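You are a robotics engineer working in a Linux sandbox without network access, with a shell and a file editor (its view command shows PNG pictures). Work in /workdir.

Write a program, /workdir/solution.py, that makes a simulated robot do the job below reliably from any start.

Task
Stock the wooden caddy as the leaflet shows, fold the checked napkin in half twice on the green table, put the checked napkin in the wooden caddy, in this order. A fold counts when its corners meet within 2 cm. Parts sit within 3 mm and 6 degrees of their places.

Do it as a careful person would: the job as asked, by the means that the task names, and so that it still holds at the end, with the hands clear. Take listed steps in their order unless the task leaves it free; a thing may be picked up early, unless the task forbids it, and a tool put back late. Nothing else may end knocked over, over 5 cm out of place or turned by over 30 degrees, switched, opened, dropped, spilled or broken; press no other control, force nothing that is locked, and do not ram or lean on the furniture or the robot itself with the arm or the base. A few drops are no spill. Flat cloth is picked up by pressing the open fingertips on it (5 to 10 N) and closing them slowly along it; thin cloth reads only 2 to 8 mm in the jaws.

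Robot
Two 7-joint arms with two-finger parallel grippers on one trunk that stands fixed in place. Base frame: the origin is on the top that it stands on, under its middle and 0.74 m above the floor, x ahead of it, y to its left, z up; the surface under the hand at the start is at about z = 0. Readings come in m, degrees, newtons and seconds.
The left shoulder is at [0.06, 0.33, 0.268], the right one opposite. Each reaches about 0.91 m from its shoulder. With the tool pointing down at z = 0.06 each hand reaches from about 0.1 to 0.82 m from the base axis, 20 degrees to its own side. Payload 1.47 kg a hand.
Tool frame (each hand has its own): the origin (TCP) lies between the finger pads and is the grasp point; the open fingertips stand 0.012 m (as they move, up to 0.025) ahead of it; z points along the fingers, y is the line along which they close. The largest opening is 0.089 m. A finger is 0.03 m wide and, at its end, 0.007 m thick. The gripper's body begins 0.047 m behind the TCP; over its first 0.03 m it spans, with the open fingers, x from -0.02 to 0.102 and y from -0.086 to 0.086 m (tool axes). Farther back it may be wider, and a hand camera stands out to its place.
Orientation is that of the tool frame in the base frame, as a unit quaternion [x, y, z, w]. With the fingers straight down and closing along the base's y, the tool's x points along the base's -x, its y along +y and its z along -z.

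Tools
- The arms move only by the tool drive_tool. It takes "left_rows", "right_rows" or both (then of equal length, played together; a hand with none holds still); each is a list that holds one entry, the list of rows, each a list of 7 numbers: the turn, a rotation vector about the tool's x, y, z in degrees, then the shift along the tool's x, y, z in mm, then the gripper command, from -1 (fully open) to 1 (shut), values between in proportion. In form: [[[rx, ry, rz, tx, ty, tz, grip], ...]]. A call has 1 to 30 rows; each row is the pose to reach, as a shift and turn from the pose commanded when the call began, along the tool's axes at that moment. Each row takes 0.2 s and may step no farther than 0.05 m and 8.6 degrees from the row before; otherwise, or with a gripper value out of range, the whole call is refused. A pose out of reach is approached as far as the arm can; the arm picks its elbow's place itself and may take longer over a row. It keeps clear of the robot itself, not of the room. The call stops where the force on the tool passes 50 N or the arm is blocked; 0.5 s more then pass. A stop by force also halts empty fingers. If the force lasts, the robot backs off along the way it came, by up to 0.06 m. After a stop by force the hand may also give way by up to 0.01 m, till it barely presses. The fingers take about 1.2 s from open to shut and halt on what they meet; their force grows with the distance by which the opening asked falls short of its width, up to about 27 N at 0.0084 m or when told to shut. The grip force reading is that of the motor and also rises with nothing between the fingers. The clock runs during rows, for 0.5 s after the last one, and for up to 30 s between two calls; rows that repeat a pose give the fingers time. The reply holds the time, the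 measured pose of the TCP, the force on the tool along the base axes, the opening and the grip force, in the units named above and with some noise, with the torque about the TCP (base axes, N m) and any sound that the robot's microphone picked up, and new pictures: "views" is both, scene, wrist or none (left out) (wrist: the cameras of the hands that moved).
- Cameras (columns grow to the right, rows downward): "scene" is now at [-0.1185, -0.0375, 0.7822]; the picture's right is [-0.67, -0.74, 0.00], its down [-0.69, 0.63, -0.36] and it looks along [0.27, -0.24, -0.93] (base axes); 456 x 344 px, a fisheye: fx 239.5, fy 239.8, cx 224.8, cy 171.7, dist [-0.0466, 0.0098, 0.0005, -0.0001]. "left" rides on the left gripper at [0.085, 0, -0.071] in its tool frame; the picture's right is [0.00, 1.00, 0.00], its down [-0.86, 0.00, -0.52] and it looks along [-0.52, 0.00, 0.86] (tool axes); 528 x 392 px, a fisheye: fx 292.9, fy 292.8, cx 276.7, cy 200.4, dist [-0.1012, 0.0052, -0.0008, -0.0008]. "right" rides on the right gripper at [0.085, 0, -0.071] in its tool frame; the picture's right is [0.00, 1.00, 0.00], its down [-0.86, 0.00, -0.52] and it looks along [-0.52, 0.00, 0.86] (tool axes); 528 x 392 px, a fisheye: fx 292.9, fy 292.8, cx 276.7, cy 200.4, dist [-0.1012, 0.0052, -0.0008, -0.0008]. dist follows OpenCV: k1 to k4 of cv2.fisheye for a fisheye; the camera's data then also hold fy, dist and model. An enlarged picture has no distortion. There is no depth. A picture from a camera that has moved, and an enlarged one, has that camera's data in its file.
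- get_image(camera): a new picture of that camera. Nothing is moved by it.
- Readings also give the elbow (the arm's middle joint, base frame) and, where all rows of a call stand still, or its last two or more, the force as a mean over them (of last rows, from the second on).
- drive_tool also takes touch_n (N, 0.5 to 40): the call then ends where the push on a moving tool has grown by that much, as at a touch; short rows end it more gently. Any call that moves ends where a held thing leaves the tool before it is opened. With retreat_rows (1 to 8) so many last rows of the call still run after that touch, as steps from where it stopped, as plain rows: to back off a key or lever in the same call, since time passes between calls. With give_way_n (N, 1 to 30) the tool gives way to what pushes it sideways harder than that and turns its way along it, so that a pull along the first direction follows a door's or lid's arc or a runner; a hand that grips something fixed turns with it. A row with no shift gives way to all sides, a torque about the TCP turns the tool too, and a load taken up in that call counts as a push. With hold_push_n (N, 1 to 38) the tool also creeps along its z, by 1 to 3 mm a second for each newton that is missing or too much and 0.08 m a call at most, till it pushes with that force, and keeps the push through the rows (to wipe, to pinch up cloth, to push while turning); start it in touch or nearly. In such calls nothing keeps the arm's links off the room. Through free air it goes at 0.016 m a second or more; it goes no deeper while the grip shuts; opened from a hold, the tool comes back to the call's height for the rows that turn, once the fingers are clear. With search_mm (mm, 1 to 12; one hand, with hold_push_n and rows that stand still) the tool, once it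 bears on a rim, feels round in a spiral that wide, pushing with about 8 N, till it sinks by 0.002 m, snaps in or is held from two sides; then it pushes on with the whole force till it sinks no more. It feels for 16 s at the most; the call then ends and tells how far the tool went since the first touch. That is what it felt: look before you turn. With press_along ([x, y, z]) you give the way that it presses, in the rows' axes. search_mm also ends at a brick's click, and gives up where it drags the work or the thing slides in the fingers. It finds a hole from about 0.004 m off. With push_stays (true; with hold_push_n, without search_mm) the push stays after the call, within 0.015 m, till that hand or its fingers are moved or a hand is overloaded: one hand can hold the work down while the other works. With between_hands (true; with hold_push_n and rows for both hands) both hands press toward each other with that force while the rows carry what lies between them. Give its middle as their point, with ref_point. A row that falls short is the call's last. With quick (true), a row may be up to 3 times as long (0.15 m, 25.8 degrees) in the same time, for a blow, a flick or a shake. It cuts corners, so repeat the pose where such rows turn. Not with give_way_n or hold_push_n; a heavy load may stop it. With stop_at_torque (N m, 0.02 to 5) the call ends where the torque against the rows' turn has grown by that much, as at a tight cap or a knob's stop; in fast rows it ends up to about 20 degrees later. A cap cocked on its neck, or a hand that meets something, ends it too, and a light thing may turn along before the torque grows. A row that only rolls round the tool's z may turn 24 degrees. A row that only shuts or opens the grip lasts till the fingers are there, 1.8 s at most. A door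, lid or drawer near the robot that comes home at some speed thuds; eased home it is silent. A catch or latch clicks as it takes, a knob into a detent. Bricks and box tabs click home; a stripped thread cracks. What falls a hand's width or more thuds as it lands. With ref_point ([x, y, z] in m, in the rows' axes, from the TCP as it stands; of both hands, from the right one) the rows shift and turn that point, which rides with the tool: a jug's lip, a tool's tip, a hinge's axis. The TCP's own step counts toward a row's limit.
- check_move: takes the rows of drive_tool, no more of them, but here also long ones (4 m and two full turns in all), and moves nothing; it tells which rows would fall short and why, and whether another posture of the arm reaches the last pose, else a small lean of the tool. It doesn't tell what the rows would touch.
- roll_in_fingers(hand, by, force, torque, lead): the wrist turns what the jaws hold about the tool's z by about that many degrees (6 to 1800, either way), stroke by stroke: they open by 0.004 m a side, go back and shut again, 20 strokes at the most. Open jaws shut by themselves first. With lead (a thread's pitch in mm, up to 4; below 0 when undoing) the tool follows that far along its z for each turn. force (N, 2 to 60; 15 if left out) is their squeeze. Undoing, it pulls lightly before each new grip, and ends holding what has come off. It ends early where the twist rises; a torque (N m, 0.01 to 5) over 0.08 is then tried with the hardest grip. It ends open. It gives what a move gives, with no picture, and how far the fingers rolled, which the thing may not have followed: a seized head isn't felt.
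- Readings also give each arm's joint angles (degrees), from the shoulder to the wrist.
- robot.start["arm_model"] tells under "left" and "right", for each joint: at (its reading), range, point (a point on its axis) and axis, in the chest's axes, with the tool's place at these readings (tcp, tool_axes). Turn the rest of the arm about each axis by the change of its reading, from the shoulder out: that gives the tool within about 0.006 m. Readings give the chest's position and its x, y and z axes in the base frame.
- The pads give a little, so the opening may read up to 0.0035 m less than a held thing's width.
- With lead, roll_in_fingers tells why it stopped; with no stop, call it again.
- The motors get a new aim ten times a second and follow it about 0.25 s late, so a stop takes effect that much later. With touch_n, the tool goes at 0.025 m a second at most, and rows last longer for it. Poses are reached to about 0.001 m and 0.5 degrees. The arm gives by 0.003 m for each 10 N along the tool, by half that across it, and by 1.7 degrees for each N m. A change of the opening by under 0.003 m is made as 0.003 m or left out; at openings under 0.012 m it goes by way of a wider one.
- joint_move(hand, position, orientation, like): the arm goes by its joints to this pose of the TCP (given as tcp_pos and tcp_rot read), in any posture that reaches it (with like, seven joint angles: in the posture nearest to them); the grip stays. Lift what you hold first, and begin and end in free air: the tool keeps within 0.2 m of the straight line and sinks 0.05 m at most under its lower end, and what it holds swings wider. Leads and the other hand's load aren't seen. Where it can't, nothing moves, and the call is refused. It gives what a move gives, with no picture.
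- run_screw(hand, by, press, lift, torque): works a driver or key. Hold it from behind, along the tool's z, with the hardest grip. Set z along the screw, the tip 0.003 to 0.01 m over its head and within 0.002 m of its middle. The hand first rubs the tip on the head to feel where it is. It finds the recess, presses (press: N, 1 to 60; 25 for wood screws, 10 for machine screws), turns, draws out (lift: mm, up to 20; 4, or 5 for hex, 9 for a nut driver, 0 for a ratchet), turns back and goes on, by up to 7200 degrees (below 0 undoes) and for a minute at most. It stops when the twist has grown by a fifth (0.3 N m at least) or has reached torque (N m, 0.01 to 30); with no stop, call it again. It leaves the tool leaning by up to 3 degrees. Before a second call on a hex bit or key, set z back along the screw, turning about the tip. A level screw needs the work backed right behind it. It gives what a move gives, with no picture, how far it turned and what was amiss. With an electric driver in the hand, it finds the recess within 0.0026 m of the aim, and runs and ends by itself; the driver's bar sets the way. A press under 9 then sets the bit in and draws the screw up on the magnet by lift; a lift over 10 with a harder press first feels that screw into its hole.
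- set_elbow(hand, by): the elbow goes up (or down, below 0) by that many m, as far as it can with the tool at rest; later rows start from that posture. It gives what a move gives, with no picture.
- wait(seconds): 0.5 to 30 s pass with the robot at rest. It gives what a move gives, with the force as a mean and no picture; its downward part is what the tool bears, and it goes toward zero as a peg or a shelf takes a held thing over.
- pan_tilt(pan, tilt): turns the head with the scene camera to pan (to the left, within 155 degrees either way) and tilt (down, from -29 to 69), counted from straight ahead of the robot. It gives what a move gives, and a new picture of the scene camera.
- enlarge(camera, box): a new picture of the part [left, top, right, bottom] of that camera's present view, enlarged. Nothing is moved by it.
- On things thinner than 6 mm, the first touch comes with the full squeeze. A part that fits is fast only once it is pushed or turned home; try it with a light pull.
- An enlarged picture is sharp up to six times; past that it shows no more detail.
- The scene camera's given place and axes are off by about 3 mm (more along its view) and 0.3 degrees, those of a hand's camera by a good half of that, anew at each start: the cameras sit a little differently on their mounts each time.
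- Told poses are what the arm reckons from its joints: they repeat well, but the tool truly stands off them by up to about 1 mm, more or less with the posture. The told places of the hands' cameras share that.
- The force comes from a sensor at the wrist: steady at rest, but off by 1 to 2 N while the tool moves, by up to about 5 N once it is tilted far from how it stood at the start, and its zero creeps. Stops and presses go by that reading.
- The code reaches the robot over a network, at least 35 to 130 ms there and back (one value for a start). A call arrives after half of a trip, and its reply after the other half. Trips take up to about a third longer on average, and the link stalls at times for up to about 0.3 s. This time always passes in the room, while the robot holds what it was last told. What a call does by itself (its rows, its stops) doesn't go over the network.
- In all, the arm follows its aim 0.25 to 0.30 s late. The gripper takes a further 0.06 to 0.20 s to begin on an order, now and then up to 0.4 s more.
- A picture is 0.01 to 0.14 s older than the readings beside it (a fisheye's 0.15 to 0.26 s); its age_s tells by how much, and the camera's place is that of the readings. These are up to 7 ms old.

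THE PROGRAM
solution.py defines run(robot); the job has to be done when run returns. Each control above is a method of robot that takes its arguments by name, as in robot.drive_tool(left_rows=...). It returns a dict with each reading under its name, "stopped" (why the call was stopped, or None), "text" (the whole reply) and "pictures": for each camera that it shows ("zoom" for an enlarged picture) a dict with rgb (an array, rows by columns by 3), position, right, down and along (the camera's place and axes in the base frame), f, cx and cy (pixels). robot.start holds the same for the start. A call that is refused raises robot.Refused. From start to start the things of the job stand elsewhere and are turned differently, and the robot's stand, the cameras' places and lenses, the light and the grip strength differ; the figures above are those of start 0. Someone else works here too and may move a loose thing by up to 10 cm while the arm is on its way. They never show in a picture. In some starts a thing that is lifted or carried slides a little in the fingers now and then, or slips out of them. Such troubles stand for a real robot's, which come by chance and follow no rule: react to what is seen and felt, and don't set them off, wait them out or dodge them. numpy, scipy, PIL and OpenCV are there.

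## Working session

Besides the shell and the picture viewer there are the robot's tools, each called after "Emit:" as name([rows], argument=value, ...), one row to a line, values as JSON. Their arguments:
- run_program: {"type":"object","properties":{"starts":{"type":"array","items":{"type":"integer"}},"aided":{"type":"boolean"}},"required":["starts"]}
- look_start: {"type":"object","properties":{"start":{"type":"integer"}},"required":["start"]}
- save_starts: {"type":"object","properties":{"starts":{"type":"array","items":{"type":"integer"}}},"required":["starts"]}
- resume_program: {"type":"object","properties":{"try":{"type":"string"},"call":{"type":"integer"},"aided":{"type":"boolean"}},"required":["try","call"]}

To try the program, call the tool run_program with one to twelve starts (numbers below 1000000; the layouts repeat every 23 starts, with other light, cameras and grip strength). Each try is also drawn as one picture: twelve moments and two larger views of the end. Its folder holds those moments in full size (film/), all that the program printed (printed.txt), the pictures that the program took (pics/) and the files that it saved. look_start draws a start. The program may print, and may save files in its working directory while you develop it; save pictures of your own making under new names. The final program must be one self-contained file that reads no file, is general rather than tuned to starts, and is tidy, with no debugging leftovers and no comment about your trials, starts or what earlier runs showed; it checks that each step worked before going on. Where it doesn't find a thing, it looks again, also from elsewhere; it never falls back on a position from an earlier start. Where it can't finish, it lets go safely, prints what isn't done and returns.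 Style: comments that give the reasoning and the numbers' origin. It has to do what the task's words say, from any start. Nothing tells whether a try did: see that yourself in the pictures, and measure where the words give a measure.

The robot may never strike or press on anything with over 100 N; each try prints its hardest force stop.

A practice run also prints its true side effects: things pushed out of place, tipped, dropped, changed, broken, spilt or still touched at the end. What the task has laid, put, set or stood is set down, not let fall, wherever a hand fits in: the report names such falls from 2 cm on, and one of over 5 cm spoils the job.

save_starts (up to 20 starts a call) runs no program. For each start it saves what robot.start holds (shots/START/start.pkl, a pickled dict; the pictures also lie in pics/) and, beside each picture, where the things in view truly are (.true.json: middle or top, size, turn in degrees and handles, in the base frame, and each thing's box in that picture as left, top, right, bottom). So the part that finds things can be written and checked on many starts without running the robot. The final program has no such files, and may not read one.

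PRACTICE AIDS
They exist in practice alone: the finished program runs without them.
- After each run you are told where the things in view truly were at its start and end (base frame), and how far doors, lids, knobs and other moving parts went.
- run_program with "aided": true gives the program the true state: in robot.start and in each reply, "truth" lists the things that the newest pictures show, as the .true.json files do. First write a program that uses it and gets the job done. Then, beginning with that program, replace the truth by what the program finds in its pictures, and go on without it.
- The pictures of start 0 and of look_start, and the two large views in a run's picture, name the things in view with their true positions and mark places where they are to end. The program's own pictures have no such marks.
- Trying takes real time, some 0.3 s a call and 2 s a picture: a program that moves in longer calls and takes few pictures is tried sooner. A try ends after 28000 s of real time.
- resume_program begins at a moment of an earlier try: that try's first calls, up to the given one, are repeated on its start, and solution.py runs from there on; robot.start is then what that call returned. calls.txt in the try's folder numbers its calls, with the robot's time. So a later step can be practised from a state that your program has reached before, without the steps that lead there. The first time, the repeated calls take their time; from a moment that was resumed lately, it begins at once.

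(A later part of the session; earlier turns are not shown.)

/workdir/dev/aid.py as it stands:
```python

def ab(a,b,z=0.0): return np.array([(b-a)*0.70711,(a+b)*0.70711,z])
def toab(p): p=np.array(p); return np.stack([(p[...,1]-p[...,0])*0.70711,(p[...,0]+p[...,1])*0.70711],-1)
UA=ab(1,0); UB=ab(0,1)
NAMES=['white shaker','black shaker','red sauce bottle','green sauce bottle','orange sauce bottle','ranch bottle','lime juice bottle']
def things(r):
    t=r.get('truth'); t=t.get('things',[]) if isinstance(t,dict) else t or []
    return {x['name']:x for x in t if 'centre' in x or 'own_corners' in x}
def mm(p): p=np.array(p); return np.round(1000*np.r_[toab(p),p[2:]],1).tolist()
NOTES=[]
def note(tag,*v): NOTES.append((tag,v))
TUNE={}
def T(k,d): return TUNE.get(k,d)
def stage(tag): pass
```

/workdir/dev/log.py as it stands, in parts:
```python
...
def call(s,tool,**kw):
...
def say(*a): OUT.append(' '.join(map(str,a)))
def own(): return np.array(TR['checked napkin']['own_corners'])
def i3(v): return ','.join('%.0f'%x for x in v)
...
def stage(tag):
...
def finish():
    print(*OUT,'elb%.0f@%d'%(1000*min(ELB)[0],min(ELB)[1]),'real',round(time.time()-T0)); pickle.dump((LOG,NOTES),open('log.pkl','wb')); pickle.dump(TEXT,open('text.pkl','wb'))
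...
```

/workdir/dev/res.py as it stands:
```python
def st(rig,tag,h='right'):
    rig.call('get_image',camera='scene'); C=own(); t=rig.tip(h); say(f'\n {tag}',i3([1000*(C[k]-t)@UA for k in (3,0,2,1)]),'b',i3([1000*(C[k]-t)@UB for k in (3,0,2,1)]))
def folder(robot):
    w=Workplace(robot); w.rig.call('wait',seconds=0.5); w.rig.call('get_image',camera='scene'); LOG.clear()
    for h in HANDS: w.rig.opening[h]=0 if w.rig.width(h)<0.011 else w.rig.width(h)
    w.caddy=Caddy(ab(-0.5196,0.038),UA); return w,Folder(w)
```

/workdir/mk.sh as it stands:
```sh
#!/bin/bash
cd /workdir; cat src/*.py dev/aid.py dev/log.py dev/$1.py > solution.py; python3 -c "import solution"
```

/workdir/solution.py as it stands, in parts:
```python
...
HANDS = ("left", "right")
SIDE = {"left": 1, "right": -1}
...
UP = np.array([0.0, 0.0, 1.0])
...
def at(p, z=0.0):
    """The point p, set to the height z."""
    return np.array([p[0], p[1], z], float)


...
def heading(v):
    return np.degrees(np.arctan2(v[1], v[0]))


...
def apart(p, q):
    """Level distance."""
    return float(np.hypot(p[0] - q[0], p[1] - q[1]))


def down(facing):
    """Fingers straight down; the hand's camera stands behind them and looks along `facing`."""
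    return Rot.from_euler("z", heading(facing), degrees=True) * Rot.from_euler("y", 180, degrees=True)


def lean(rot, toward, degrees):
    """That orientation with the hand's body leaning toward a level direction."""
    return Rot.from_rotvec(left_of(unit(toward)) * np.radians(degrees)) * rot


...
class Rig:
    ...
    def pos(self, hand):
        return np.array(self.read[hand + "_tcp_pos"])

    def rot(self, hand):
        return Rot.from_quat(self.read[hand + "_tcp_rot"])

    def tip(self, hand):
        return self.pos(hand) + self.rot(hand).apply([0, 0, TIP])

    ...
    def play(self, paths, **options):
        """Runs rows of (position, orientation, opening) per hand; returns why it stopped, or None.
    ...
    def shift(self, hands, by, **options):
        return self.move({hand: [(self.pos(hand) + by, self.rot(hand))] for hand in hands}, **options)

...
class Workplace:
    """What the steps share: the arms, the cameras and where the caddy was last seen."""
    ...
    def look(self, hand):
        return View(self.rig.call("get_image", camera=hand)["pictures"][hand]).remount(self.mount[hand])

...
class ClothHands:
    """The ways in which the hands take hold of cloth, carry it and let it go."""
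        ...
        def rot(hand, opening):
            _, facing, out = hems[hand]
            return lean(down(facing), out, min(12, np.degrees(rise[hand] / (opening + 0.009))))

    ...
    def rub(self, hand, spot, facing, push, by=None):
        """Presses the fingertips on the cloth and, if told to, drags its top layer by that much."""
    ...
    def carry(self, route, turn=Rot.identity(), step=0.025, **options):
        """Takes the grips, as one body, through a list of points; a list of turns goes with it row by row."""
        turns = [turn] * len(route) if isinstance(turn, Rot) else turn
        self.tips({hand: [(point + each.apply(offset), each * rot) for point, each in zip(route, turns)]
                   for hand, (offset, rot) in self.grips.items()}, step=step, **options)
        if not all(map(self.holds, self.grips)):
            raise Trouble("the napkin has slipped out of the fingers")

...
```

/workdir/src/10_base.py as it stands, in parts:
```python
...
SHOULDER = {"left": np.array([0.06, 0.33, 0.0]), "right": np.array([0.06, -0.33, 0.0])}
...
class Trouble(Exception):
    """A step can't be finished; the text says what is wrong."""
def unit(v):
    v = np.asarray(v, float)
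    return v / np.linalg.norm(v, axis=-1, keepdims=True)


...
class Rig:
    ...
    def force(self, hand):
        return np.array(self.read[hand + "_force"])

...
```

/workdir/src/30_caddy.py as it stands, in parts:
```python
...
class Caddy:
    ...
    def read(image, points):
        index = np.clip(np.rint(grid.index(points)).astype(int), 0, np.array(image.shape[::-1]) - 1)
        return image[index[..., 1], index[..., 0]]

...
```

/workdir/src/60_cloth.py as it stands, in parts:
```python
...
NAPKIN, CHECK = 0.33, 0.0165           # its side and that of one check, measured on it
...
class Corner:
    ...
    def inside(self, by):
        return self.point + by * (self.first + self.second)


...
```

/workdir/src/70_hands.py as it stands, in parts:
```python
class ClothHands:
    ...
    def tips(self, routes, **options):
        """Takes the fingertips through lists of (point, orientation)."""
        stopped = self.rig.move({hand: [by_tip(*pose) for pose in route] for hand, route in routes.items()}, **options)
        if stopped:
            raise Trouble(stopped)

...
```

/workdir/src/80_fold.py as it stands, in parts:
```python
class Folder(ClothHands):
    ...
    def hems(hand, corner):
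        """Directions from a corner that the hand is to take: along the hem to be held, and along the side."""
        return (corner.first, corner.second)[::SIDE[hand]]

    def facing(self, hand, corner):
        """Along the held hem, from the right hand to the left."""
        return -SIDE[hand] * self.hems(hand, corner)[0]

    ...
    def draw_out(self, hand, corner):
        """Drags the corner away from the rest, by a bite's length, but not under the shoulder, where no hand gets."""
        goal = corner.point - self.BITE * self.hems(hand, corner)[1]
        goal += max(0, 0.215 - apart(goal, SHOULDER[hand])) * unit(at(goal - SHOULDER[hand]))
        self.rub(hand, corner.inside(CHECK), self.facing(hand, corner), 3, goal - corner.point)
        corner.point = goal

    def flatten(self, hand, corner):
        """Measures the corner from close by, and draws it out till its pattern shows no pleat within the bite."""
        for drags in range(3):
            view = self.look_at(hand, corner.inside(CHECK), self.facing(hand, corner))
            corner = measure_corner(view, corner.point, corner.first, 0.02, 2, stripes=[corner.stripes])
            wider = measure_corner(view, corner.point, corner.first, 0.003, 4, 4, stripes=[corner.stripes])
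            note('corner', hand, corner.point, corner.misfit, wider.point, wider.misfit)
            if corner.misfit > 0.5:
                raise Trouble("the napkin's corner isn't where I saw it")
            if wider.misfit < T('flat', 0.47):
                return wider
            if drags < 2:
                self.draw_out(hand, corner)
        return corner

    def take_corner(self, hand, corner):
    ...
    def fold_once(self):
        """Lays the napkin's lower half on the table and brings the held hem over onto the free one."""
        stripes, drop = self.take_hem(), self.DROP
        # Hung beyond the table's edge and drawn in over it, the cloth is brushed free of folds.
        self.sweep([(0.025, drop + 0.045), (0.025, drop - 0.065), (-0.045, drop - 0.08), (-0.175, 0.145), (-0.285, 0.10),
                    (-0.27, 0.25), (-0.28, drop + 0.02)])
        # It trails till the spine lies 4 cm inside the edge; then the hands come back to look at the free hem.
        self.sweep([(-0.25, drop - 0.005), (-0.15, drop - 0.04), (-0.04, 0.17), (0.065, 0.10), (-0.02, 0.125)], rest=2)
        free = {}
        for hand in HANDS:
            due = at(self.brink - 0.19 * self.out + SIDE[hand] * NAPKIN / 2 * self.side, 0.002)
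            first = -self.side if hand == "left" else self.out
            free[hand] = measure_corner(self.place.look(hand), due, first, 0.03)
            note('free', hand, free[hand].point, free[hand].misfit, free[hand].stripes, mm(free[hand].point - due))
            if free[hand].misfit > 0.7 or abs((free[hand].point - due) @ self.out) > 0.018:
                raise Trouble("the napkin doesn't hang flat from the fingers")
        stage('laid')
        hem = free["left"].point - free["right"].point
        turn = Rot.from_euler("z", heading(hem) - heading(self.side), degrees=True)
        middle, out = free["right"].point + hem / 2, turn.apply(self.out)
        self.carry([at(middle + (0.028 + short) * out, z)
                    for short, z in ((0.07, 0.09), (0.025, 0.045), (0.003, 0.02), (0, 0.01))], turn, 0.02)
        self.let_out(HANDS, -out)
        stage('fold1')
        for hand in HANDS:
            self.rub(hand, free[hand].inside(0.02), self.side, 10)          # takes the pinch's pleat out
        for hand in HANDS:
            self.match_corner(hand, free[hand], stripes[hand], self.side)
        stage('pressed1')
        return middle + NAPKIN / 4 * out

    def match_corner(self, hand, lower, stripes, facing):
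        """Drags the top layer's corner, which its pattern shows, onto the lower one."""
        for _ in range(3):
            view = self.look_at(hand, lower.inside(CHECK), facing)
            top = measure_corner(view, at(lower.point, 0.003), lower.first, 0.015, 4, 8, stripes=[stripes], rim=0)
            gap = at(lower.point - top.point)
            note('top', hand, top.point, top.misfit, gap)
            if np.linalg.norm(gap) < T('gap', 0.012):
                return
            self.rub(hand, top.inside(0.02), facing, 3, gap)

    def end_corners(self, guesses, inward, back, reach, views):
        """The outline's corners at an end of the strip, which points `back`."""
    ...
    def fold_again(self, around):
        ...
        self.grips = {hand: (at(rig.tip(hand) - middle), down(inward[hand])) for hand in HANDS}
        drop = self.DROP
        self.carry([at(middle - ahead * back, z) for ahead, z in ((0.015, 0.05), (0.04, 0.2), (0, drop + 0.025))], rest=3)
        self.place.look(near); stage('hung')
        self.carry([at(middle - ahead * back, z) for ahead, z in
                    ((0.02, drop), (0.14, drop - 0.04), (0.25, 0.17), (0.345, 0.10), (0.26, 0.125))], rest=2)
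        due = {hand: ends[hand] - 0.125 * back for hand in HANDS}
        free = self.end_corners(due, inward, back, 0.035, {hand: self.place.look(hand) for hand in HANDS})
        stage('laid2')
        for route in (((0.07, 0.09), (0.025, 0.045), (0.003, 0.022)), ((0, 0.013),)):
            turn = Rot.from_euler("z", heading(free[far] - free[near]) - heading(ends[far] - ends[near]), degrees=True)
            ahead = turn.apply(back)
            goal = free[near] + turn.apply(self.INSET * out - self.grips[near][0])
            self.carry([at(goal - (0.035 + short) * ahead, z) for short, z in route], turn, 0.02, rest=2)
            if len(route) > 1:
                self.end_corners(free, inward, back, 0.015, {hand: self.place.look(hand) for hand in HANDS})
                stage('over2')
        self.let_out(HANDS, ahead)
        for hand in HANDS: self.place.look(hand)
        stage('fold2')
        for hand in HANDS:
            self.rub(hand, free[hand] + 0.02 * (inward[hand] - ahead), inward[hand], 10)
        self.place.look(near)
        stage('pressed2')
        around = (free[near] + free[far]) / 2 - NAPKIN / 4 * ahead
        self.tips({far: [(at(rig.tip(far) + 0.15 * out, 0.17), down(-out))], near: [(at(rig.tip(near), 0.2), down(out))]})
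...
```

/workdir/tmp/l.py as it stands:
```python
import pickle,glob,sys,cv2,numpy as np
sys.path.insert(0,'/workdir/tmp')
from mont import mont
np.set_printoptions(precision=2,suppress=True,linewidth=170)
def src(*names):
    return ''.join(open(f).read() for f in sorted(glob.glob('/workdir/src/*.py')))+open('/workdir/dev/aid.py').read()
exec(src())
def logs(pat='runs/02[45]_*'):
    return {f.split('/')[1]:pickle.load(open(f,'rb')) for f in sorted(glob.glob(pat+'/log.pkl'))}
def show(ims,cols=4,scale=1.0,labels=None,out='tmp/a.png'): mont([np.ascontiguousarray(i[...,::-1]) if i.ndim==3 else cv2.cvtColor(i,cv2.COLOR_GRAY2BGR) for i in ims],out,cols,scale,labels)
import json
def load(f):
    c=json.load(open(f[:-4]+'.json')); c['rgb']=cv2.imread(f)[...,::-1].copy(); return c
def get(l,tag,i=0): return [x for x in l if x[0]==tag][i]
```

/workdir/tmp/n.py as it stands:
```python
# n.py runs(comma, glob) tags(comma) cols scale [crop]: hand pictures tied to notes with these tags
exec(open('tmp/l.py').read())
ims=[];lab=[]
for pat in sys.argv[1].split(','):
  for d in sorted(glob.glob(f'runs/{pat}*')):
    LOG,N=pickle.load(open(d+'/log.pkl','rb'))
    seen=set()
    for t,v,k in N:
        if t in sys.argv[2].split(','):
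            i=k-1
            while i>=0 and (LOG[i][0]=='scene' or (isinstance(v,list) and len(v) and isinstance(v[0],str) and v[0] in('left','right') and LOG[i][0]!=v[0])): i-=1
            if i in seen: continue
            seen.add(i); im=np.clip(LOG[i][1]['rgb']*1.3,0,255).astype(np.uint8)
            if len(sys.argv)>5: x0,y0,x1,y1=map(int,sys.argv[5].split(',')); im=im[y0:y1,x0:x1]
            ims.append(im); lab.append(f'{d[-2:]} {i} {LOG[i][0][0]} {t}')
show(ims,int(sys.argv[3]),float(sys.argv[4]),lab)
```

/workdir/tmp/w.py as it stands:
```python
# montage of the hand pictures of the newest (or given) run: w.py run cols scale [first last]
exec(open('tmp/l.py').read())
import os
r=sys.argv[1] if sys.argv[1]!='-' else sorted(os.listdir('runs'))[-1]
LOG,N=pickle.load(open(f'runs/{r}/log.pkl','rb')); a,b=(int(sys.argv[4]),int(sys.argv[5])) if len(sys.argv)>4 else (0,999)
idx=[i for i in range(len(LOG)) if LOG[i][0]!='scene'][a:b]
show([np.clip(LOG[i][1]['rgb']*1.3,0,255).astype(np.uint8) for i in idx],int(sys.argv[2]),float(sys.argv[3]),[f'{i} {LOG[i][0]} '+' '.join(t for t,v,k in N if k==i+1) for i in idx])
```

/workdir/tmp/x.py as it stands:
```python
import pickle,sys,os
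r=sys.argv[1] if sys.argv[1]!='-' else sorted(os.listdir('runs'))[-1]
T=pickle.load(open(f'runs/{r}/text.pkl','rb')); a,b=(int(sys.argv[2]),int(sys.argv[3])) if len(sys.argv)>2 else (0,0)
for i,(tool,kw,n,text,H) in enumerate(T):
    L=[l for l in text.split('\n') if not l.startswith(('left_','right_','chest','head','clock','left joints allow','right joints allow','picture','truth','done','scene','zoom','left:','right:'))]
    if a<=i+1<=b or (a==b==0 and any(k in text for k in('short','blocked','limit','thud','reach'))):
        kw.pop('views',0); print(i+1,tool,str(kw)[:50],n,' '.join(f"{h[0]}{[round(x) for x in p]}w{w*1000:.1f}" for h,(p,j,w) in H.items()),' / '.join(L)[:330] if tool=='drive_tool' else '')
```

View /workdir/tmp/a.png

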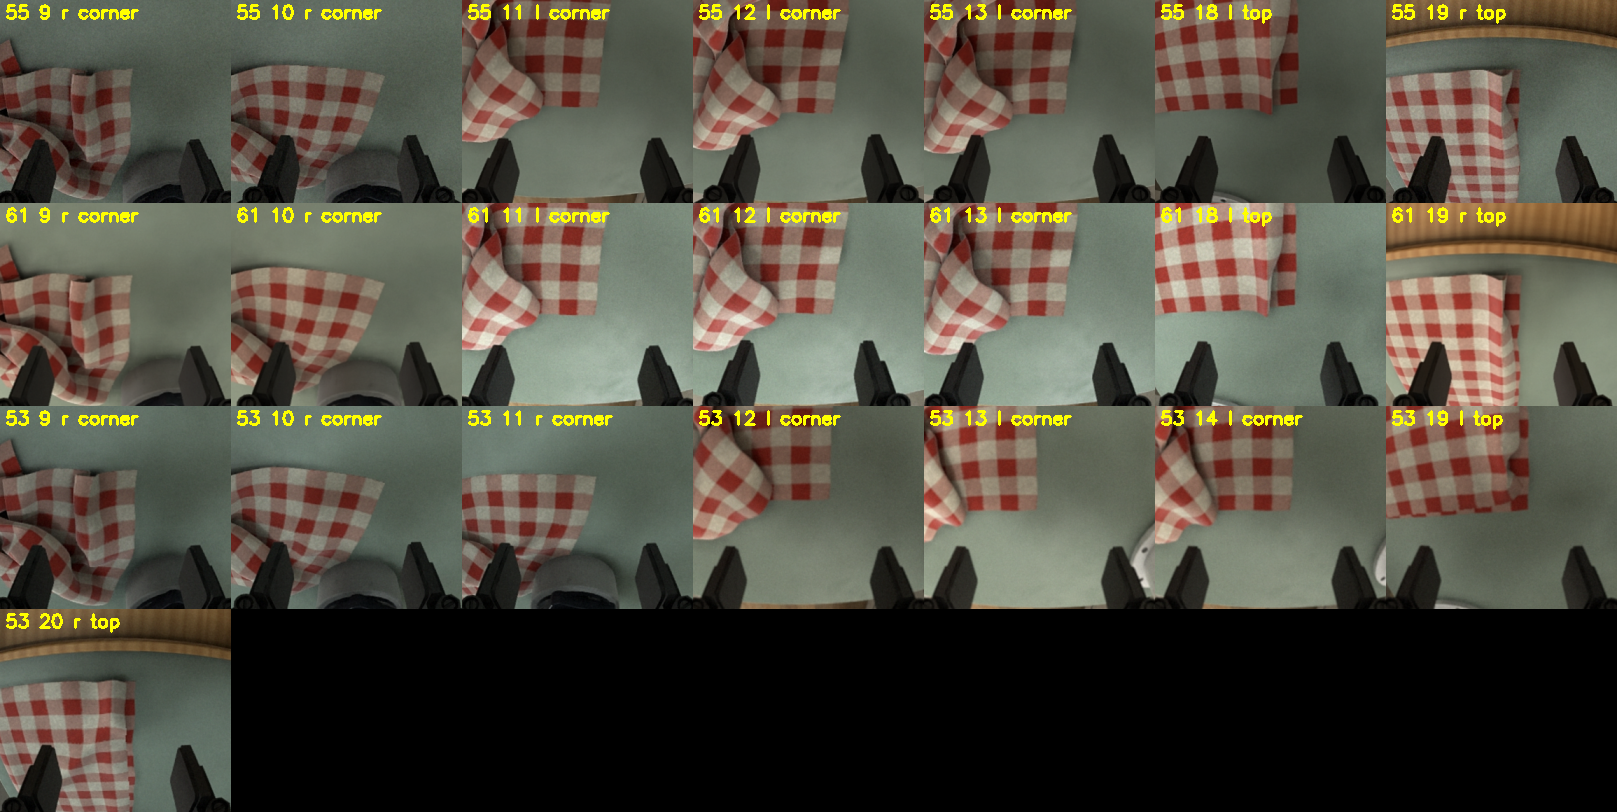

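```bash
cd /workdir && python3 tmp/n.py 059_start55,059_start58,059_start61,059_start62,059_start64,059_start60 patch 4 1.0 60,0,480,250; for r in 053_start49 053_start50 057_start5{1,2,3,4}; do head -3 runs/$r/printed.txt | cut -c1-330; done
```

```text
cr(0.31 0.84) cr(0.20 0.87) wall@39 cr(0.25 0.77) wall@41 wall@42 cl(0.19 0.66) wall@44 wall@45 short@46 wall@46 wall@47 wall@48 cl(0.23 0.28) wall@50 wall@51 wall@52 wall@53 wall@54 wall@55 lw2.4[26,15,-7:0.6] wall@56 rw1.9[29,4:1.0] D320 f(0:2,-1 0.32 4,-7) f(1:0,-2 0.28 3,-1) 
 fold1@81 2,22 -2,8 | t(1,-3 0.46 g-1,3) t(-0,-7 1.06 g-1,1) 
 pressed1@92 0,6 1,4 | P(341,169 0.95) mid 2,-1 lw5.7[-16,-11,2:0.9] rw2.7[:0.0] C 133,149,-115,-116 L 112,128,-96,-98 
cr(0.32 0.83) cr(0.22 0.87) cr(0.23 0.68) cl(0.22 0.54) short@46 cl(0.21 0.27) lw2.5[21,20,-20,-17,13:1.4] rw1.9[15,15,-16,10,-13:1.6] D320 f(0:4,1 0.37 4,-6) f(1:-1,2 0.33 -2,4) 
 fold1@88 1,26 1,8 | t(3,-0 0.49 g9,8) t(4,0 0.47 g1,2) t(-3,-6 0.81 g-4,1) 
 pressed1@105 -8,-1 2,6 | P(344,169 0.94) mid 3,-1 lw3.1[-17,-14,-11,0:1.5] rw2.8[:0.0] C 114,150,-147,-151 L 91,130,-128,-133 
cr(0.33 0.80) cr(0.20 0.45) cr(0.20 0.53) cl(0.16 0.53) short@46 cl(0.19 0.24) short@50 short@51 lw0.0[4:1.3] cl(0.15 0.18) lw2.2[2:1.3] rw2.5[2:1.3] D321 f(0:3,4 0.29 8,-1) f(1:-1,-0 0.30 3,-2) 
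 fold1@86 3,26 -1,10 | t(0,-2 0.45 g0,1) t(-3,-8 0.39 g-2,3) 
 pressed1@97 0,11 2,5 | P(344,168 0.94) mid -4,-7 rw3.6[7:0.0] H 129,119,144,141 C 122,123,-120,-120 lw4.3[-12:0.0] H 130,122,110,108 C 125,127,-128,-127 L 113,115,-118,-118 
cr(0.30 0.71) cr(0.20 0.36) cl(0.27 0.72) short@40 cl(0.27 0.31) short@44 short@45 lw0.0[3:1.3] short@48 cl(0.26 0.30) lw2.0[-2:1.3] rw2.0[-1:1.3] D311 f(0:-1,2 0.34 -1,-5) f(1:-1,2 0.27 -1,3) 
 fold1@80 -1,11 1,8 | t(-1,-1 0.36 g4,7) t(-6,-2 0.60 g-0,-4) 
 pressed1@91 -3,3 3,7 | P(338,170 0.96) mid -5,-1 rw2.7[-1:0.0] H 134,140,149,171 C 119,140,-123,-136 lw2.7[-15,-7:0.4] H 136,141,114,114 C 129,143,-126,-138 L 112,125,-112,-123 
cr(0.31 0.77) cr(0.19 0.41) cr(0.18 0.48) cl(0.20 0.60) short@46 cl(0.24 0.28) short@50 short@51 lw0.0[-8:1.3] short@54 cl(0.23 0.25) lw2.3[-1:1.3] rw2.0[5:1.3] D316 f(0:3,2 0.38 2,-4) f(1:0,1 0.29 1,4) 
 fold1@86 -7,17 1,8 | t(20,-4 0.52 g6,6) t(-1,-6 0.63 g-2,0) 
 pressed1@97 -23,5 1,7 | P(339,170 0.95) mid 4,-5 rw3.2[4:0.0] H 131,141,147,170 C 104,138,-123,-135 STOP stopped in row 7 (left hand): the held thing left the tool; the comman lw2.9[-21,-6:0.6] H 129,143,133,143 C 108,140,-124,-135 L 92,120,-107,-119 
cr(0.27 0.68) cr(0.18 0.31) cl(0.20 0.63) short@40 cl(0.21 0.26) short@44 short@45 lw0.0[0:1.3] short@48 cl(0.22 0.27) lw2.4[5:1.3] rw2.0[7:1.3] D311 f(0:2,0 0.36 1,-6) f(1:1,0 0.25 -0,3) 
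 fold1@79 2,18 -0,17 | t(1,-5 0.47 g0,4) t(1,-12 0.68 g-4,2) 
 pressed1@90 -1,6 3,11 | P(343,170 0.94) mid -2,-6 rw3.2[1:0.0] H 132,132,157,159 C 117,129,-124,-129 lw4.4[-14:0.0] H 131,134,125,131 C 122,132,-129,-132 L 103,110,-119,-122 
```

View /workdir/tmp/a.png

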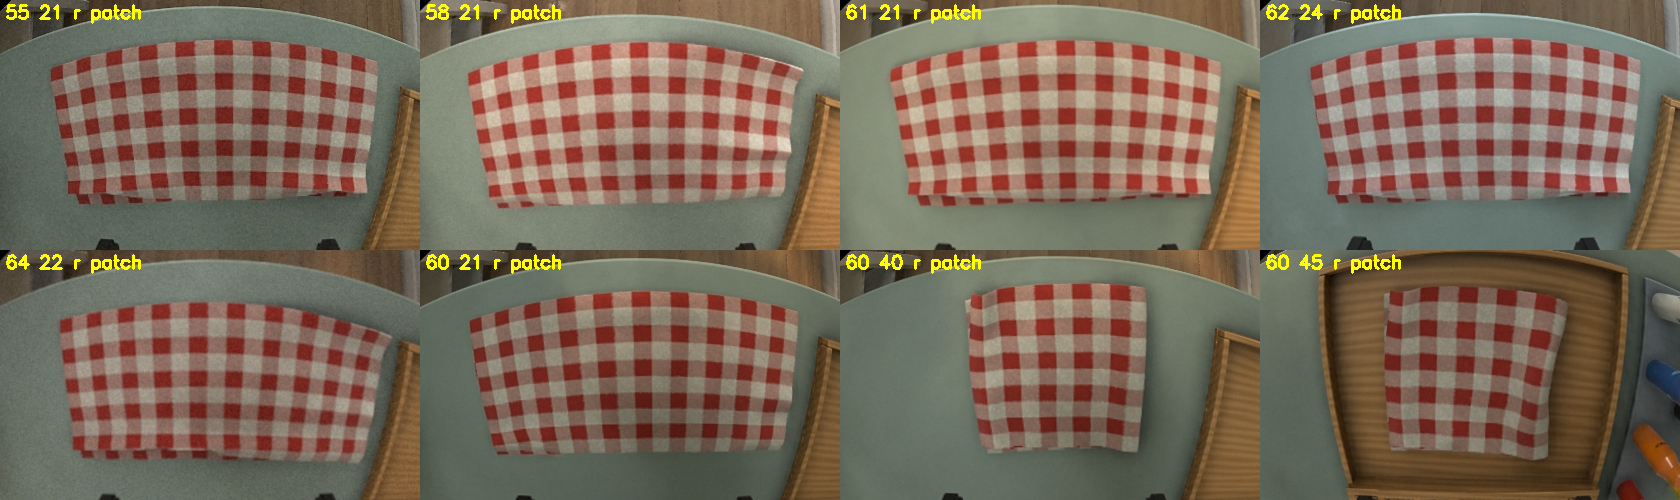

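```bash
cd /workdir && python3 tmp/x.py 059_start55 70 79 | cut -c1-170; cat dev/res.py > dev/e15.py; cat >> dev/e15.py <<'E'
def run(robot):
    try:
        w=Workplace(robot); rig=w.rig; rig.call('get_image',camera='scene'); LOG.clear()
        for h in HANDS: rig.opening[h]=0
        f=ClothHands(w); C=own(); out=UB; side=UA
        D=apart(rig.tip('left'),rig.tip('right')); free={'left':at(C[0]),'right':at(C[1])}
        f.grips={h:(SIDE[h]*D/2*side,down(side)) for h in HANDS}
        hem=free['left']-free['right']; turn=Rot.from_euler('z',heading(hem)-heading(side),degrees=True); mid=free['right']+hem/2; out=turn.apply(out)
        L,Z,LO=PARAM
        R=((0.07,0.09,0.4),(0.025,0.045,0.8),(0.003,0.02,1),(0,Z,1))
        f.carry([at(mid+(LO+s)*out,z) for s,z,_ in R],[lean(Rot.identity(),out,L*k)*turn for _,_,k in R],0.02)
        ax=lean(Rot.identity(),out,L).apply(-out)
        rig.play({h:[(rig.pos(h)+o/2*ax,rig.rot(h),o) for o in [*np.linspace(0.013,0.04,5),0.04,0.04]] for h in HANDS})
        rig.shift(HANDS,0.06*UP); stage('out')
        for h in HANDS: w.look(h)
        for h in HANDS: f.rub(h,free[h]+0.02*(out-SIDE[h]*side),side,10)
        for h in HANDS: w.look(h)
        stage('pressed')
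    except Trouble as e: say('TROUBLE',e)
    except Exception: say(traceback.format_exc()[-600:])
    finish()
E
cat > mkp.sh <<'E'
#!/bin/bash
cd /workdir; cat src/*.py dev/aid.py dev/log.py dev/$1.py > solution.py; echo "PARAM=$2" >> solution.py; python3 -c "import solution"
E
chmod +x mkp.sh; ./mkp.sh e15 "(30,0.006,0.031)"
```

```text
70 drive_tool {} [4, 4] l[-28, 92, 343]w2.4 r[-337, 94, 344]w2.4 
71 drive_tool {} [25, 25] l[-26, 351, 149]w2.4 r[-334, 355, 149]w2.4 
72 get_image {'camera': 'left'} [] l[-26, 351, 149]w2.4 r[-334, 355, 149]w2.4 
73 get_image {'camera': 'right'} [] l[-26, 351, 149]w2.4 r[-334, 355, 149]w2.4 
74 get_image {'camera': 'scene'} [] l[-26, 351, 149]w2.4 r[-334, 355, 149]w2.4 
75 drive_tool {} [12, 12] l[-22, 206, 35]w2.4 r[-332, 212, 35]w2.4 
76 drive_tool {} [7, 7] l[-23, 181, 35]w50.3 r[-332, 188, 35]w50.3 
77 drive_tool {} [2, 2] l[-23, 182, 95]w50.3 r[-332, 187, 96]w50.3 
78 get_image {'camera': 'scene'} [] l[-23, 182, 95]w50.3 r[-332, 187, 96]w50.3 
79 drive_tool {} [3] l[-33, 196, 34]w13.3 r[-332, 187, 96]w50.3 
```

Emit:
resume_program(try="059_start55", call=74, aided=true)

```text
start 55: the program ran to its end; ended at 132 s after 16 calls; force stops 0; side effects: none; picture: runs/060_start55/film.png
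truly, at the start (base frame, m): white shaker middle [0.717, -0.297, 0.048], turned 135.0 degrees; black shaker middle [0.674, -0.419, 0.048], turned 135.0 degrees; red sauce bottle middle [0.552, -0.462, 0.055], turned 135.0 degrees; green sauce bottle middle [0.729, -0.364, 0.055], turned 135.0 degrees; orange sauce bottle middle [0.607, -0.407, 0.055], turned 135.0 degrees; ranch bottle middle [0.662, -0.352, 0.055], turned 135.0 degrees; lime juice bottle middle [0.619, -0.474, 0.055], turned 135.0 degrees; checked napkin middle [0.194, 0.027, 0.014], its own corners [[0.247, 0.031, 0.001], [0.231, -0.055, 0.004], [0.12, -0.092, 0.001], [0.168, 0.155, 0.001]], 35% lying open; green table top [0.214, -0.26, 0.0], turned 135.0 degrees; wooden caddy top [0.508, -0.227, 0.006], turned 135.0 degrees; table caddy leaflet middle [0.329, -0.606, 0.133], turned 120.0 degrees; wooden caddy middle [0.486, -0.249, 0.015], turned 135.0 degrees; bottle board middle [0.654, -0.399, 0.004], turned 135.0 degrees
truly, at the end (base frame, m): white shaker middle [0.717, -0.297, 0.048], turned 135.0 degrees; red sauce bottle middle [0.552, -0.462, 0.055], turned 135.0 degrees; checked napkin middle [0.302, 0.06, 0.001], its own corners [[0.128, 0.113, 0.001], [0.368, -0.111, 0.001], [0.365, -0.112, 0.001], [0.15, 0.135, 0.002]], 51% lying open; green table top [0.214, -0.26, 0.0], turned 135.0 degrees; wooden caddy top [0.508, -0.227, 0.006], turned 135.0 degrees; wooden caddy middle [0.486, -0.249, 0.015], turned 135.0 degrees; bottle board middle [0.654, -0.399, 0.004], turned 135.0 degrees
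TOUCH@2 
 out@5 1,20 -1,8 | 
 pressed@16 0,31 1,-3 | elb-127@13 real 236
```

```bash
cd /workdir && python3 tmp/x.py - 1 6 | cut -c1-170; python3 - <<'E'
import pickle
T=pickle.load(open('/workdir/runs/060_start55/text.pkl','rb')); print([l for l in T[1][3].split('\n') if 'force' in l])
E
python3 tmp/w.py - 4 0.9
```

```text
1 get_image {'camera': 'scene'} [] l[-25, 352, 149]w2.4 r[-334, 355, 149]w2.4 
2 drive_tool {} [11, 11] l[-25, 219, 29]w2.0 r[-332, 228, 30]w2.0 
3 drive_tool {} [7, 7] l[-24, 202, 38]w39.9 r[-332, 210, 38]w39.9 
4 drive_tool {} [2, 2] l[-23, 202, 98]w39.9 r[-332, 209, 98]w39.9 
5 get_image {'camera': 'scene'} [] l[-23, 202, 98]w39.9 r[-332, 209, 98]w39.9 
6 get_image {'camera': 'left'} [] l[-23, 202, 98]w39.9 r[-332, 209, 98]w39.9 
['left_force: [-1.1, 1.6, 10.1]', 'left_grasp_force: 10.3', 'right_force: [0.6, -0.2, 5.4]', 'right_grasp_force: 9.2']
```

View /workdir/tmp/a.png

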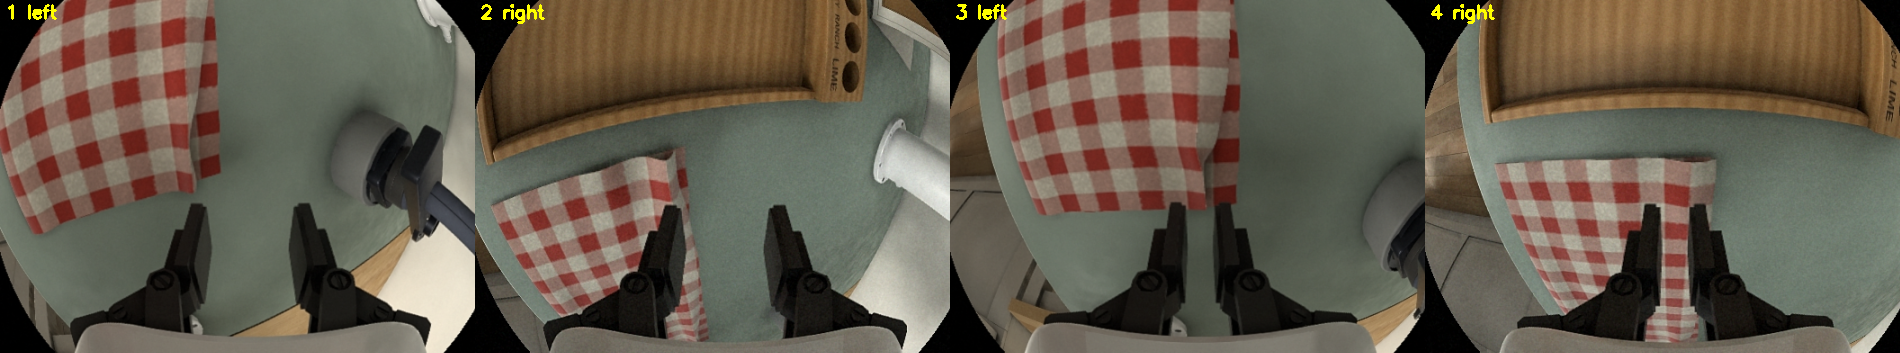

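```bash
cd /workdir && python3 - <<'E'
s=open('dev/e15.py').read()
s=s.replace("L,Z,LO=PARAM","L,Z,LO,SZ=PARAM")
s=s.replace("        for h in HANDS: f.rub(h,free[h]+0.02*(out-SIDE[h]*side),side,10)\n","""        f.tips({h:[(at(rig.tip(h),0.06),down(side))] for h in HANDS},opening=0)
        for h in HANDS:
            p=free[h]+0.018*out; i=-SIDE[h]*side
            f.tips({h:[(at(p+0.12*i,z),down(side)) for z in (0.04,0.015,SZ)]},rest=1)
            f.tips({h:[(at(p-0.0*i,SZ),down(side))]},step=0.012,rest=1); say(i3(rig.force(h)*10)); rig.shift([h],0.06*UP)
""")
open('dev/e15.py','w').write(s)
E
./mkp.sh e15 "(30,0.011,0.033,0.005)"
```

```text
(no output)
```

Emit:
resume_program(try="059_start55", call=74, aided=true)

```text
start 55: the program ran to its end; ended at 135 s after 17 calls; force stops 0; side effects: none; picture: runs/061_start55/film.png
truly, at the start (base frame, m): white shaker middle [0.717, -0.297, 0.048], turned 135.0 degrees; black shaker middle [0.674, -0.419, 0.048], turned 135.0 degrees; red sauce bottle middle [0.552, -0.462, 0.055], turned 135.0 degrees; green sauce bottle middle [0.729, -0.364, 0.055], turned 135.0 degrees; orange sauce bottle middle [0.607, -0.407, 0.055], turned 135.0 degrees; ranch bottle middle [0.662, -0.352, 0.055], turned 135.0 degrees; lime juice bottle middle [0.619, -0.474, 0.055], turned 135.0 degrees; checked napkin middle [0.194, 0.027, 0.014], its own corners [[0.247, 0.031, 0.001], [0.231, -0.055, 0.004], [0.12, -0.092, 0.001], [0.168, 0.155, 0.001]], 35% lying open; green table top [0.214, -0.26, 0.0], turned 135.0 degrees; wooden caddy top [0.508, -0.227, 0.006], turned 135.0 degrees; table caddy leaflet middle [0.329, -0.606, 0.133], turned 120.0 degrees; wooden caddy middle [0.486, -0.249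, 0.015], turned 135.0 degrees; bottle board middle [0.654, -0.399, 0.004], turned 135.0 degrees
truly, at the end (base frame, m): red sauce bottle middle [0.552, -0.462, 0.055], turned 135.0 degrees; checked napkin middle [0.306, 0.059, 0.001], its own corners [[0.13, 0.112, 0.001], [0.373, -0.113, 0.001], [0.374, -0.115, 0.002], [0.132, 0.116, 0.002]], 51% lying open; green table top [0.214, -0.26, 0.0], turned 135.0 degrees; wooden caddy top [0.508, -0.227, 0.006], turned 135.0 degrees; wooden caddy middle [0.486, -0.249, 0.015], turned 135.0 degrees; bottle board middle [0.654, -0.399, 0.004], turned 135.0 degrees

 out@5 2,18 0,8 | -2,3,-2 0,-2,0 
 pressed@17 1,4 -2,-1 | elb-139@14 real 44
```

```bash
cd /workdir && ./mkp.sh e15 "(30,0.028,0.033,0.005)"
```

```text
(no output)
```

Emit:
resume_program(try="059_start55", call=74, aided=true)

```text
start 55: the program ran to its end; ended at 135 s after 17 calls; force stops 0; side effects: none; picture: runs/062_start55/film.png
truly, at the start (base frame, m): white shaker middle [0.717, -0.297, 0.048], turned 135.0 degrees; black shaker middle [0.674, -0.419, 0.048], turned 135.0 degrees; red sauce bottle middle [0.552, -0.462, 0.055], turned 135.0 degrees; green sauce bottle middle [0.729, -0.364, 0.055], turned 135.0 degrees; orange sauce bottle middle [0.607, -0.407, 0.055], turned 135.0 degrees; ranch bottle middle [0.662, -0.352, 0.055], turned 135.0 degrees; lime juice bottle middle [0.619, -0.474, 0.055], turned 135.0 degrees; checked napkin middle [0.194, 0.027, 0.014], its own corners [[0.247, 0.031, 0.001], [0.231, -0.055, 0.004], [0.12, -0.092, 0.001], [0.168, 0.155, 0.001]], 35% lying open; green table top [0.214, -0.26, 0.0], turned 135.0 degrees; wooden caddy top [0.508, -0.227, 0.006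], turned 135.0 degrees; table caddy leaflet middle [0.329, -0.606, 0.133], turned 120.0 degrees; wooden caddy middle [0.486, -0.249, 0.015], turned 135.0 degrees; bottle board middle [0.654, -0.399, 0.004], turned 135.0 degrees
truly, at the end (base frame, m): red sauce bottle middle [0.552, -0.462, 0.055], turned 135.0 degrees; checked napkin middle [0.282, 0.07, 0.001], its own corners [[0.11, 0.133, 0.001], [0.343, -0.103, 0.001], [0.341, -0.106, 0.001], [0.109, 0.137, 0.002]], 51% lying open; green table top [0.214, -0.26, 0.0], turned 135.0 degrees; wooden caddy top [0.508, -0.227, 0.006], turned 135.0 degrees; wooden caddy middle [0.486, -0.249, 0.015], turned 135.0 degrees; bottle board middle [0.654, -0.399, 0.004], turned 135.0 degrees

 out@5 0,0 -2,-2 | -3,-5,-4 -2,-3,3 
 pressed@17 4,2 -1,-4 | elb-141@14 real 40
```

```bash
cd /workdir && ./mkp.sh e15 "(0,0.028,0.033,0.0065)"
```

```text
(no output)
```

Emit:
resume_program(try="059_start55", call=74, aided=true)

```text
start 55: the program ran to its end; ended at 135 s after 17 calls; force stops 0; side effects: none; picture: runs/063_start55/film.png
truly, at the start (base frame, m): white shaker middle [0.717, -0.297, 0.048], turned 135.0 degrees; black shaker middle [0.674, -0.419, 0.048], turned 135.0 degrees; red sauce bottle middle [0.552, -0.462, 0.055], turned 135.0 degrees; green sauce bottle middle [0.729, -0.364, 0.055], turned 135.0 degrees; orange sauce bottle middle [0.607, -0.407, 0.055], turned 135.0 degrees; ranch bottle middle [0.662, -0.352, 0.055], turned 135.0 degrees; lime juice bottle middle [0.619, -0.474, 0.055], turned 135.0 degrees; checked napkin middle [0.194, 0.027, 0.014], its own corners [[0.247, 0.031, 0.001], [0.231, -0.055, 0.004], [0.12, -0.092, 0.001], [0.168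, 0.155, 0.001]], 35% lying open; green table top [0.214, -0.26, 0.0], turned 135.0 degrees; wooden caddy top [0.508, -0.227, 0.006], turned 135.0 degrees; table caddy leaflet middle [0.329, -0.606, 0.133], turned 120.0 degrees; wooden caddy middle [0.486, -0.249, 0.015], turned 135.0 degrees; bottle board middle [0.654, -0.399, 0.004], turned 135.0 degrees
truly, at the end (base frame, m): red sauce bottle middle [0.552, -0.462, 0.055], turned 135.0 degrees; checked napkin middle [0.305, 0.058, 0.001], its own corners [[0.13, 0.113, 0.001], [0.372, -0.113, 0.001], [0.371, -0.117, 0.001], [0.13, 0.114, 0.002]], 51% lying open; green table top [0.214, -0.26, 0.0], turned 135.0 degrees; wooden caddy top [0.508, -0.227, 0.006], turned 135.0 degrees; wooden caddy middle [0.486, -0.249, 0.015], turned 135.0 degrees; bottle board middle [0.654, -0.399, 0.004], turned 135.0 degrees

 out@5 0,1 -1,-1 | 0,0,-1 -2,-3,0 
 pressed@17 1,1 -2,-4 | elb-164@4 real 43
```

```bash
cd /workdir && ./mkp.sh e15 "(30,0.02,0.033,0.0065)"
```

```text
(no output)
```

Emit:
resume_program(try="059_start55", call=74, aided=true)

```text
start 55: the program ran to its end; ended at 135 s after 17 calls; force stops 0; side effects: none; picture: runs/064_start55/film.png
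truly, at the start (base frame, m): white shaker middle [0.717, -0.297, 0.048], turned 135.0 degrees; black shaker middle [0.674, -0.419, 0.048], turned 135.0 degrees; red sauce bottle middle [0.552, -0.462, 0.055], turned 135.0 degrees; green sauce bottle middle [0.729, -0.364, 0.055], turned 135.0 degrees; orange sauce bottle middle [0.607, -0.407, 0.055], turned 135.0 degrees; ranch bottle middle [0.662, -0.352, 0.055], turned 135.0 degrees; lime juice bottle middle [0.619, -0.474, 0.055], turned 135.0 degrees; checked napkin middle [0.194, 0.027, 0.014], its own corners [[0.247, 0.031, 0.001], [0.231, -0.055, 0.004], [0.12, -0.092, 0.001], [0.168, 0.155, 0.001]], 35% lying open; green table top [0.214, -0.26, 0.0], turned 135.0 degrees; wooden caddy top [0.508, -0.227, 0.006], turned 135.0 degrees; table caddy leaflet middle [0.329, -0.606, 0.133], turned 120.0 degrees; wooden caddy middle [0.486, -0.249, 0.015], turned 135.0 degrees; bottle board middle [0.654, -0.399, 0.004], turned 135.0 degrees
truly, at the end (base frame, m): red sauce bottle middle [0.552, -0.462, 0.055], turned 135.0 degrees; checked napkin middle [0.306, 0.058, 0.001], its own corners [[0.131, 0.113, 0.001], [0.373, -0.113, 0.001], [0.374, -0.116, 0.001], [0.131, 0.115, 0.002]], 51% lying open; green table top [0.214, -0.26, 0.0], turned 135.0 degrees; wooden caddy top [0.508, -0.227, 0.006], turned 135.0 degrees; wooden caddy middle [0.486, -0.249, 0.015], turned 135.0 degrees; bottle board middle [0.654, -0.399, 0.004], turned 135.0 degrees

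 out@5 1,4 -1,4 | -4,2,-2 -2,-4,3 
 pressed@17 1,1 -3,-1 | elb-141@14 real 39
```

```bash
cd /workdir && ./mkp.sh e15 "(42,0.02,0.033,0.0065)"
```

```text
(no output)
```

Emit:
resume_program(try="059_start55", call=74, aided=true)

```text
start 55: the program ran to its end; ended at 135 s after 17 calls; force stops 0; side effects: none; picture: runs/065_start55/film.png
truly, at the start (base frame, m): white shaker middle [0.717, -0.297, 0.048], turned 135.0 degrees; black shaker middle [0.674, -0.419, 0.048], turned 135.0 degrees; red sauce bottle middle [0.552, -0.462, 0.055], turned 135.0 degrees; green sauce bottle middle [0.729, -0.364, 0.055], turned 135.0 degrees; orange sauce bottle middle [0.607, -0.407, 0.055], turned 135.0 degrees; ranch bottle middle [0.662, -0.352, 0.055], turned 135.0 degrees; lime juice bottle middle [0.619, -0.474, 0.055], turned 135.0 degrees; checked napkin middle [0.194, 0.027, 0.014], its own corners [[0.247, 0.031, 0.001], [0.231, -0.055, 0.004], [0.12, -0.092, 0.001], [0.168, 0.155, 0.001]], 35% lying open; green table top [0.214, -0.26, 0.0], turned 135.0 degrees; wooden caddy top [0.508, -0.227, 0.006], turned 135.0 degrees; table caddy leaflet middle [0.329, -0.606, 0.133], turned 120.0 degrees; wooden caddy middle [0.486, -0.249, 0.015], turned 135.0 degrees; bottle board middle [0.654, -0.399, 0.004], turned 135.0 degrees
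truly, at the end (base frame, m): red sauce bottle middle [0.552, -0.462, 0.055], turned 135.0 degrees; checked napkin middle [0.305, 0.058, 0.001], its own corners [[0.13, 0.113, 0.001], [0.373, -0.113, 0.001], [0.372, -0.116, 0.001], [0.131, 0.115, 0.002]], 51% lying open; green table top [0.214, -0.26, 0.0], turned 135.0 degrees; wooden caddy top [0.508, -0.227, 0.006], turned 135.0 degrees; wooden caddy middle [0.486, -0.249, 0.015], turned 135.0 degrees; bottle board middle [0.654, -0.399, 0.004], turned 135.0 degrees

 out@5 1,2 -1,1 | -3,0,-1 -1,-2,0 
 pressed@17 1,2 -1,-3 | elb-141@14 real 40
```

```bash
cd /workdir && python3 - <<'E'
s=open('src/80_fold.py').read()
s=s.replace('''        """Drags the corner away from the rest, by a bite's length, but not under the shoulder, where no hand gets."""
        goal = corner.point - self.BITE * self.hems(hand, corner)[1]
        goal += max(0, 0.215 - apart(goal, SHOULDER[hand])) * unit(at(goal - SHOULDER[hand]))
        self.rub(hand, corner.inside(CHECK), self.facing(hand, corner), 3, goal - corner.point)
        corner.point = goal
''','''        """Drags the corner away from the rest by a bite's length, unless that is out of reach under the shoulder."""
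        goal = corner.point - self.BITE * self.hems(hand, corner)[1]
        if apart(goal, SHOULDER[hand]) < 0.2:
            return False
        self.rub(hand, corner.inside(CHECK), self.facing(hand, corner), 3, goal - corner.point)
        corner.point = goal
        return True
''')
s=s.replace('''            if drags < 2:
                self.draw_out(hand, corner)
        return corner
''','''            if drags == 2 or not self.draw_out(hand, corner):
                return corner
''')
s=s.replace('''        self.carry([at(middle + (0.028 + short) * out, z)
                    for short, z in ((0.07, 0.09), (0.025, 0.045), (0.003, 0.02), (0, 0.01))], turn, 0.02)
''','''        self.carry([at(middle + (0.033 + short) * out, z) for short, z in ((0.07, 0.09), (0.025, 0.045), (0, 0.03))],
                   turn, 0.02, rest=1)
''')
s=s.replace('''        for hand in HANDS:
            self.rub(hand, free[hand].inside(0.02), self.side, 10)          # takes the pinch's pleat out
''','')
s=s.replace("for route in (((0.07, 0.09), (0.025, 0.045), (0.003, 0.022)), ((0, 0.013),)):","for route in (((0.07, 0.09), (0.025, 0.045), (0, 0.032)),):")
s=s.replace("turn.apply(self.INSET * out - self.grips[near][0])","turn.apply((self.INSET - 0.006) * out - self.grips[near][0])")
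s=s.replace("""            if len(route) > 1:
                self.end_corners(free, inward, back, 0.015, {hand: self.place.look(hand) for hand in HANDS})
                stage('over2')
""","")
s=s.replace("""        stage('laid2')
""","""        stage('laid2')
        if max(apart(free[hand], due[hand]) for hand in HANDS) > 0.03:
            raise Trouble("the strip doesn't lie flat")
""")
s=s.replace("if np.linalg.norm(gap) < T('gap', 0.012):","if np.linalg.norm(gap) < T('gap', 0.112):")
open('src/80_fold.py','w').write(s)
E
./mk.sh e4
```

```text
(no output)
```

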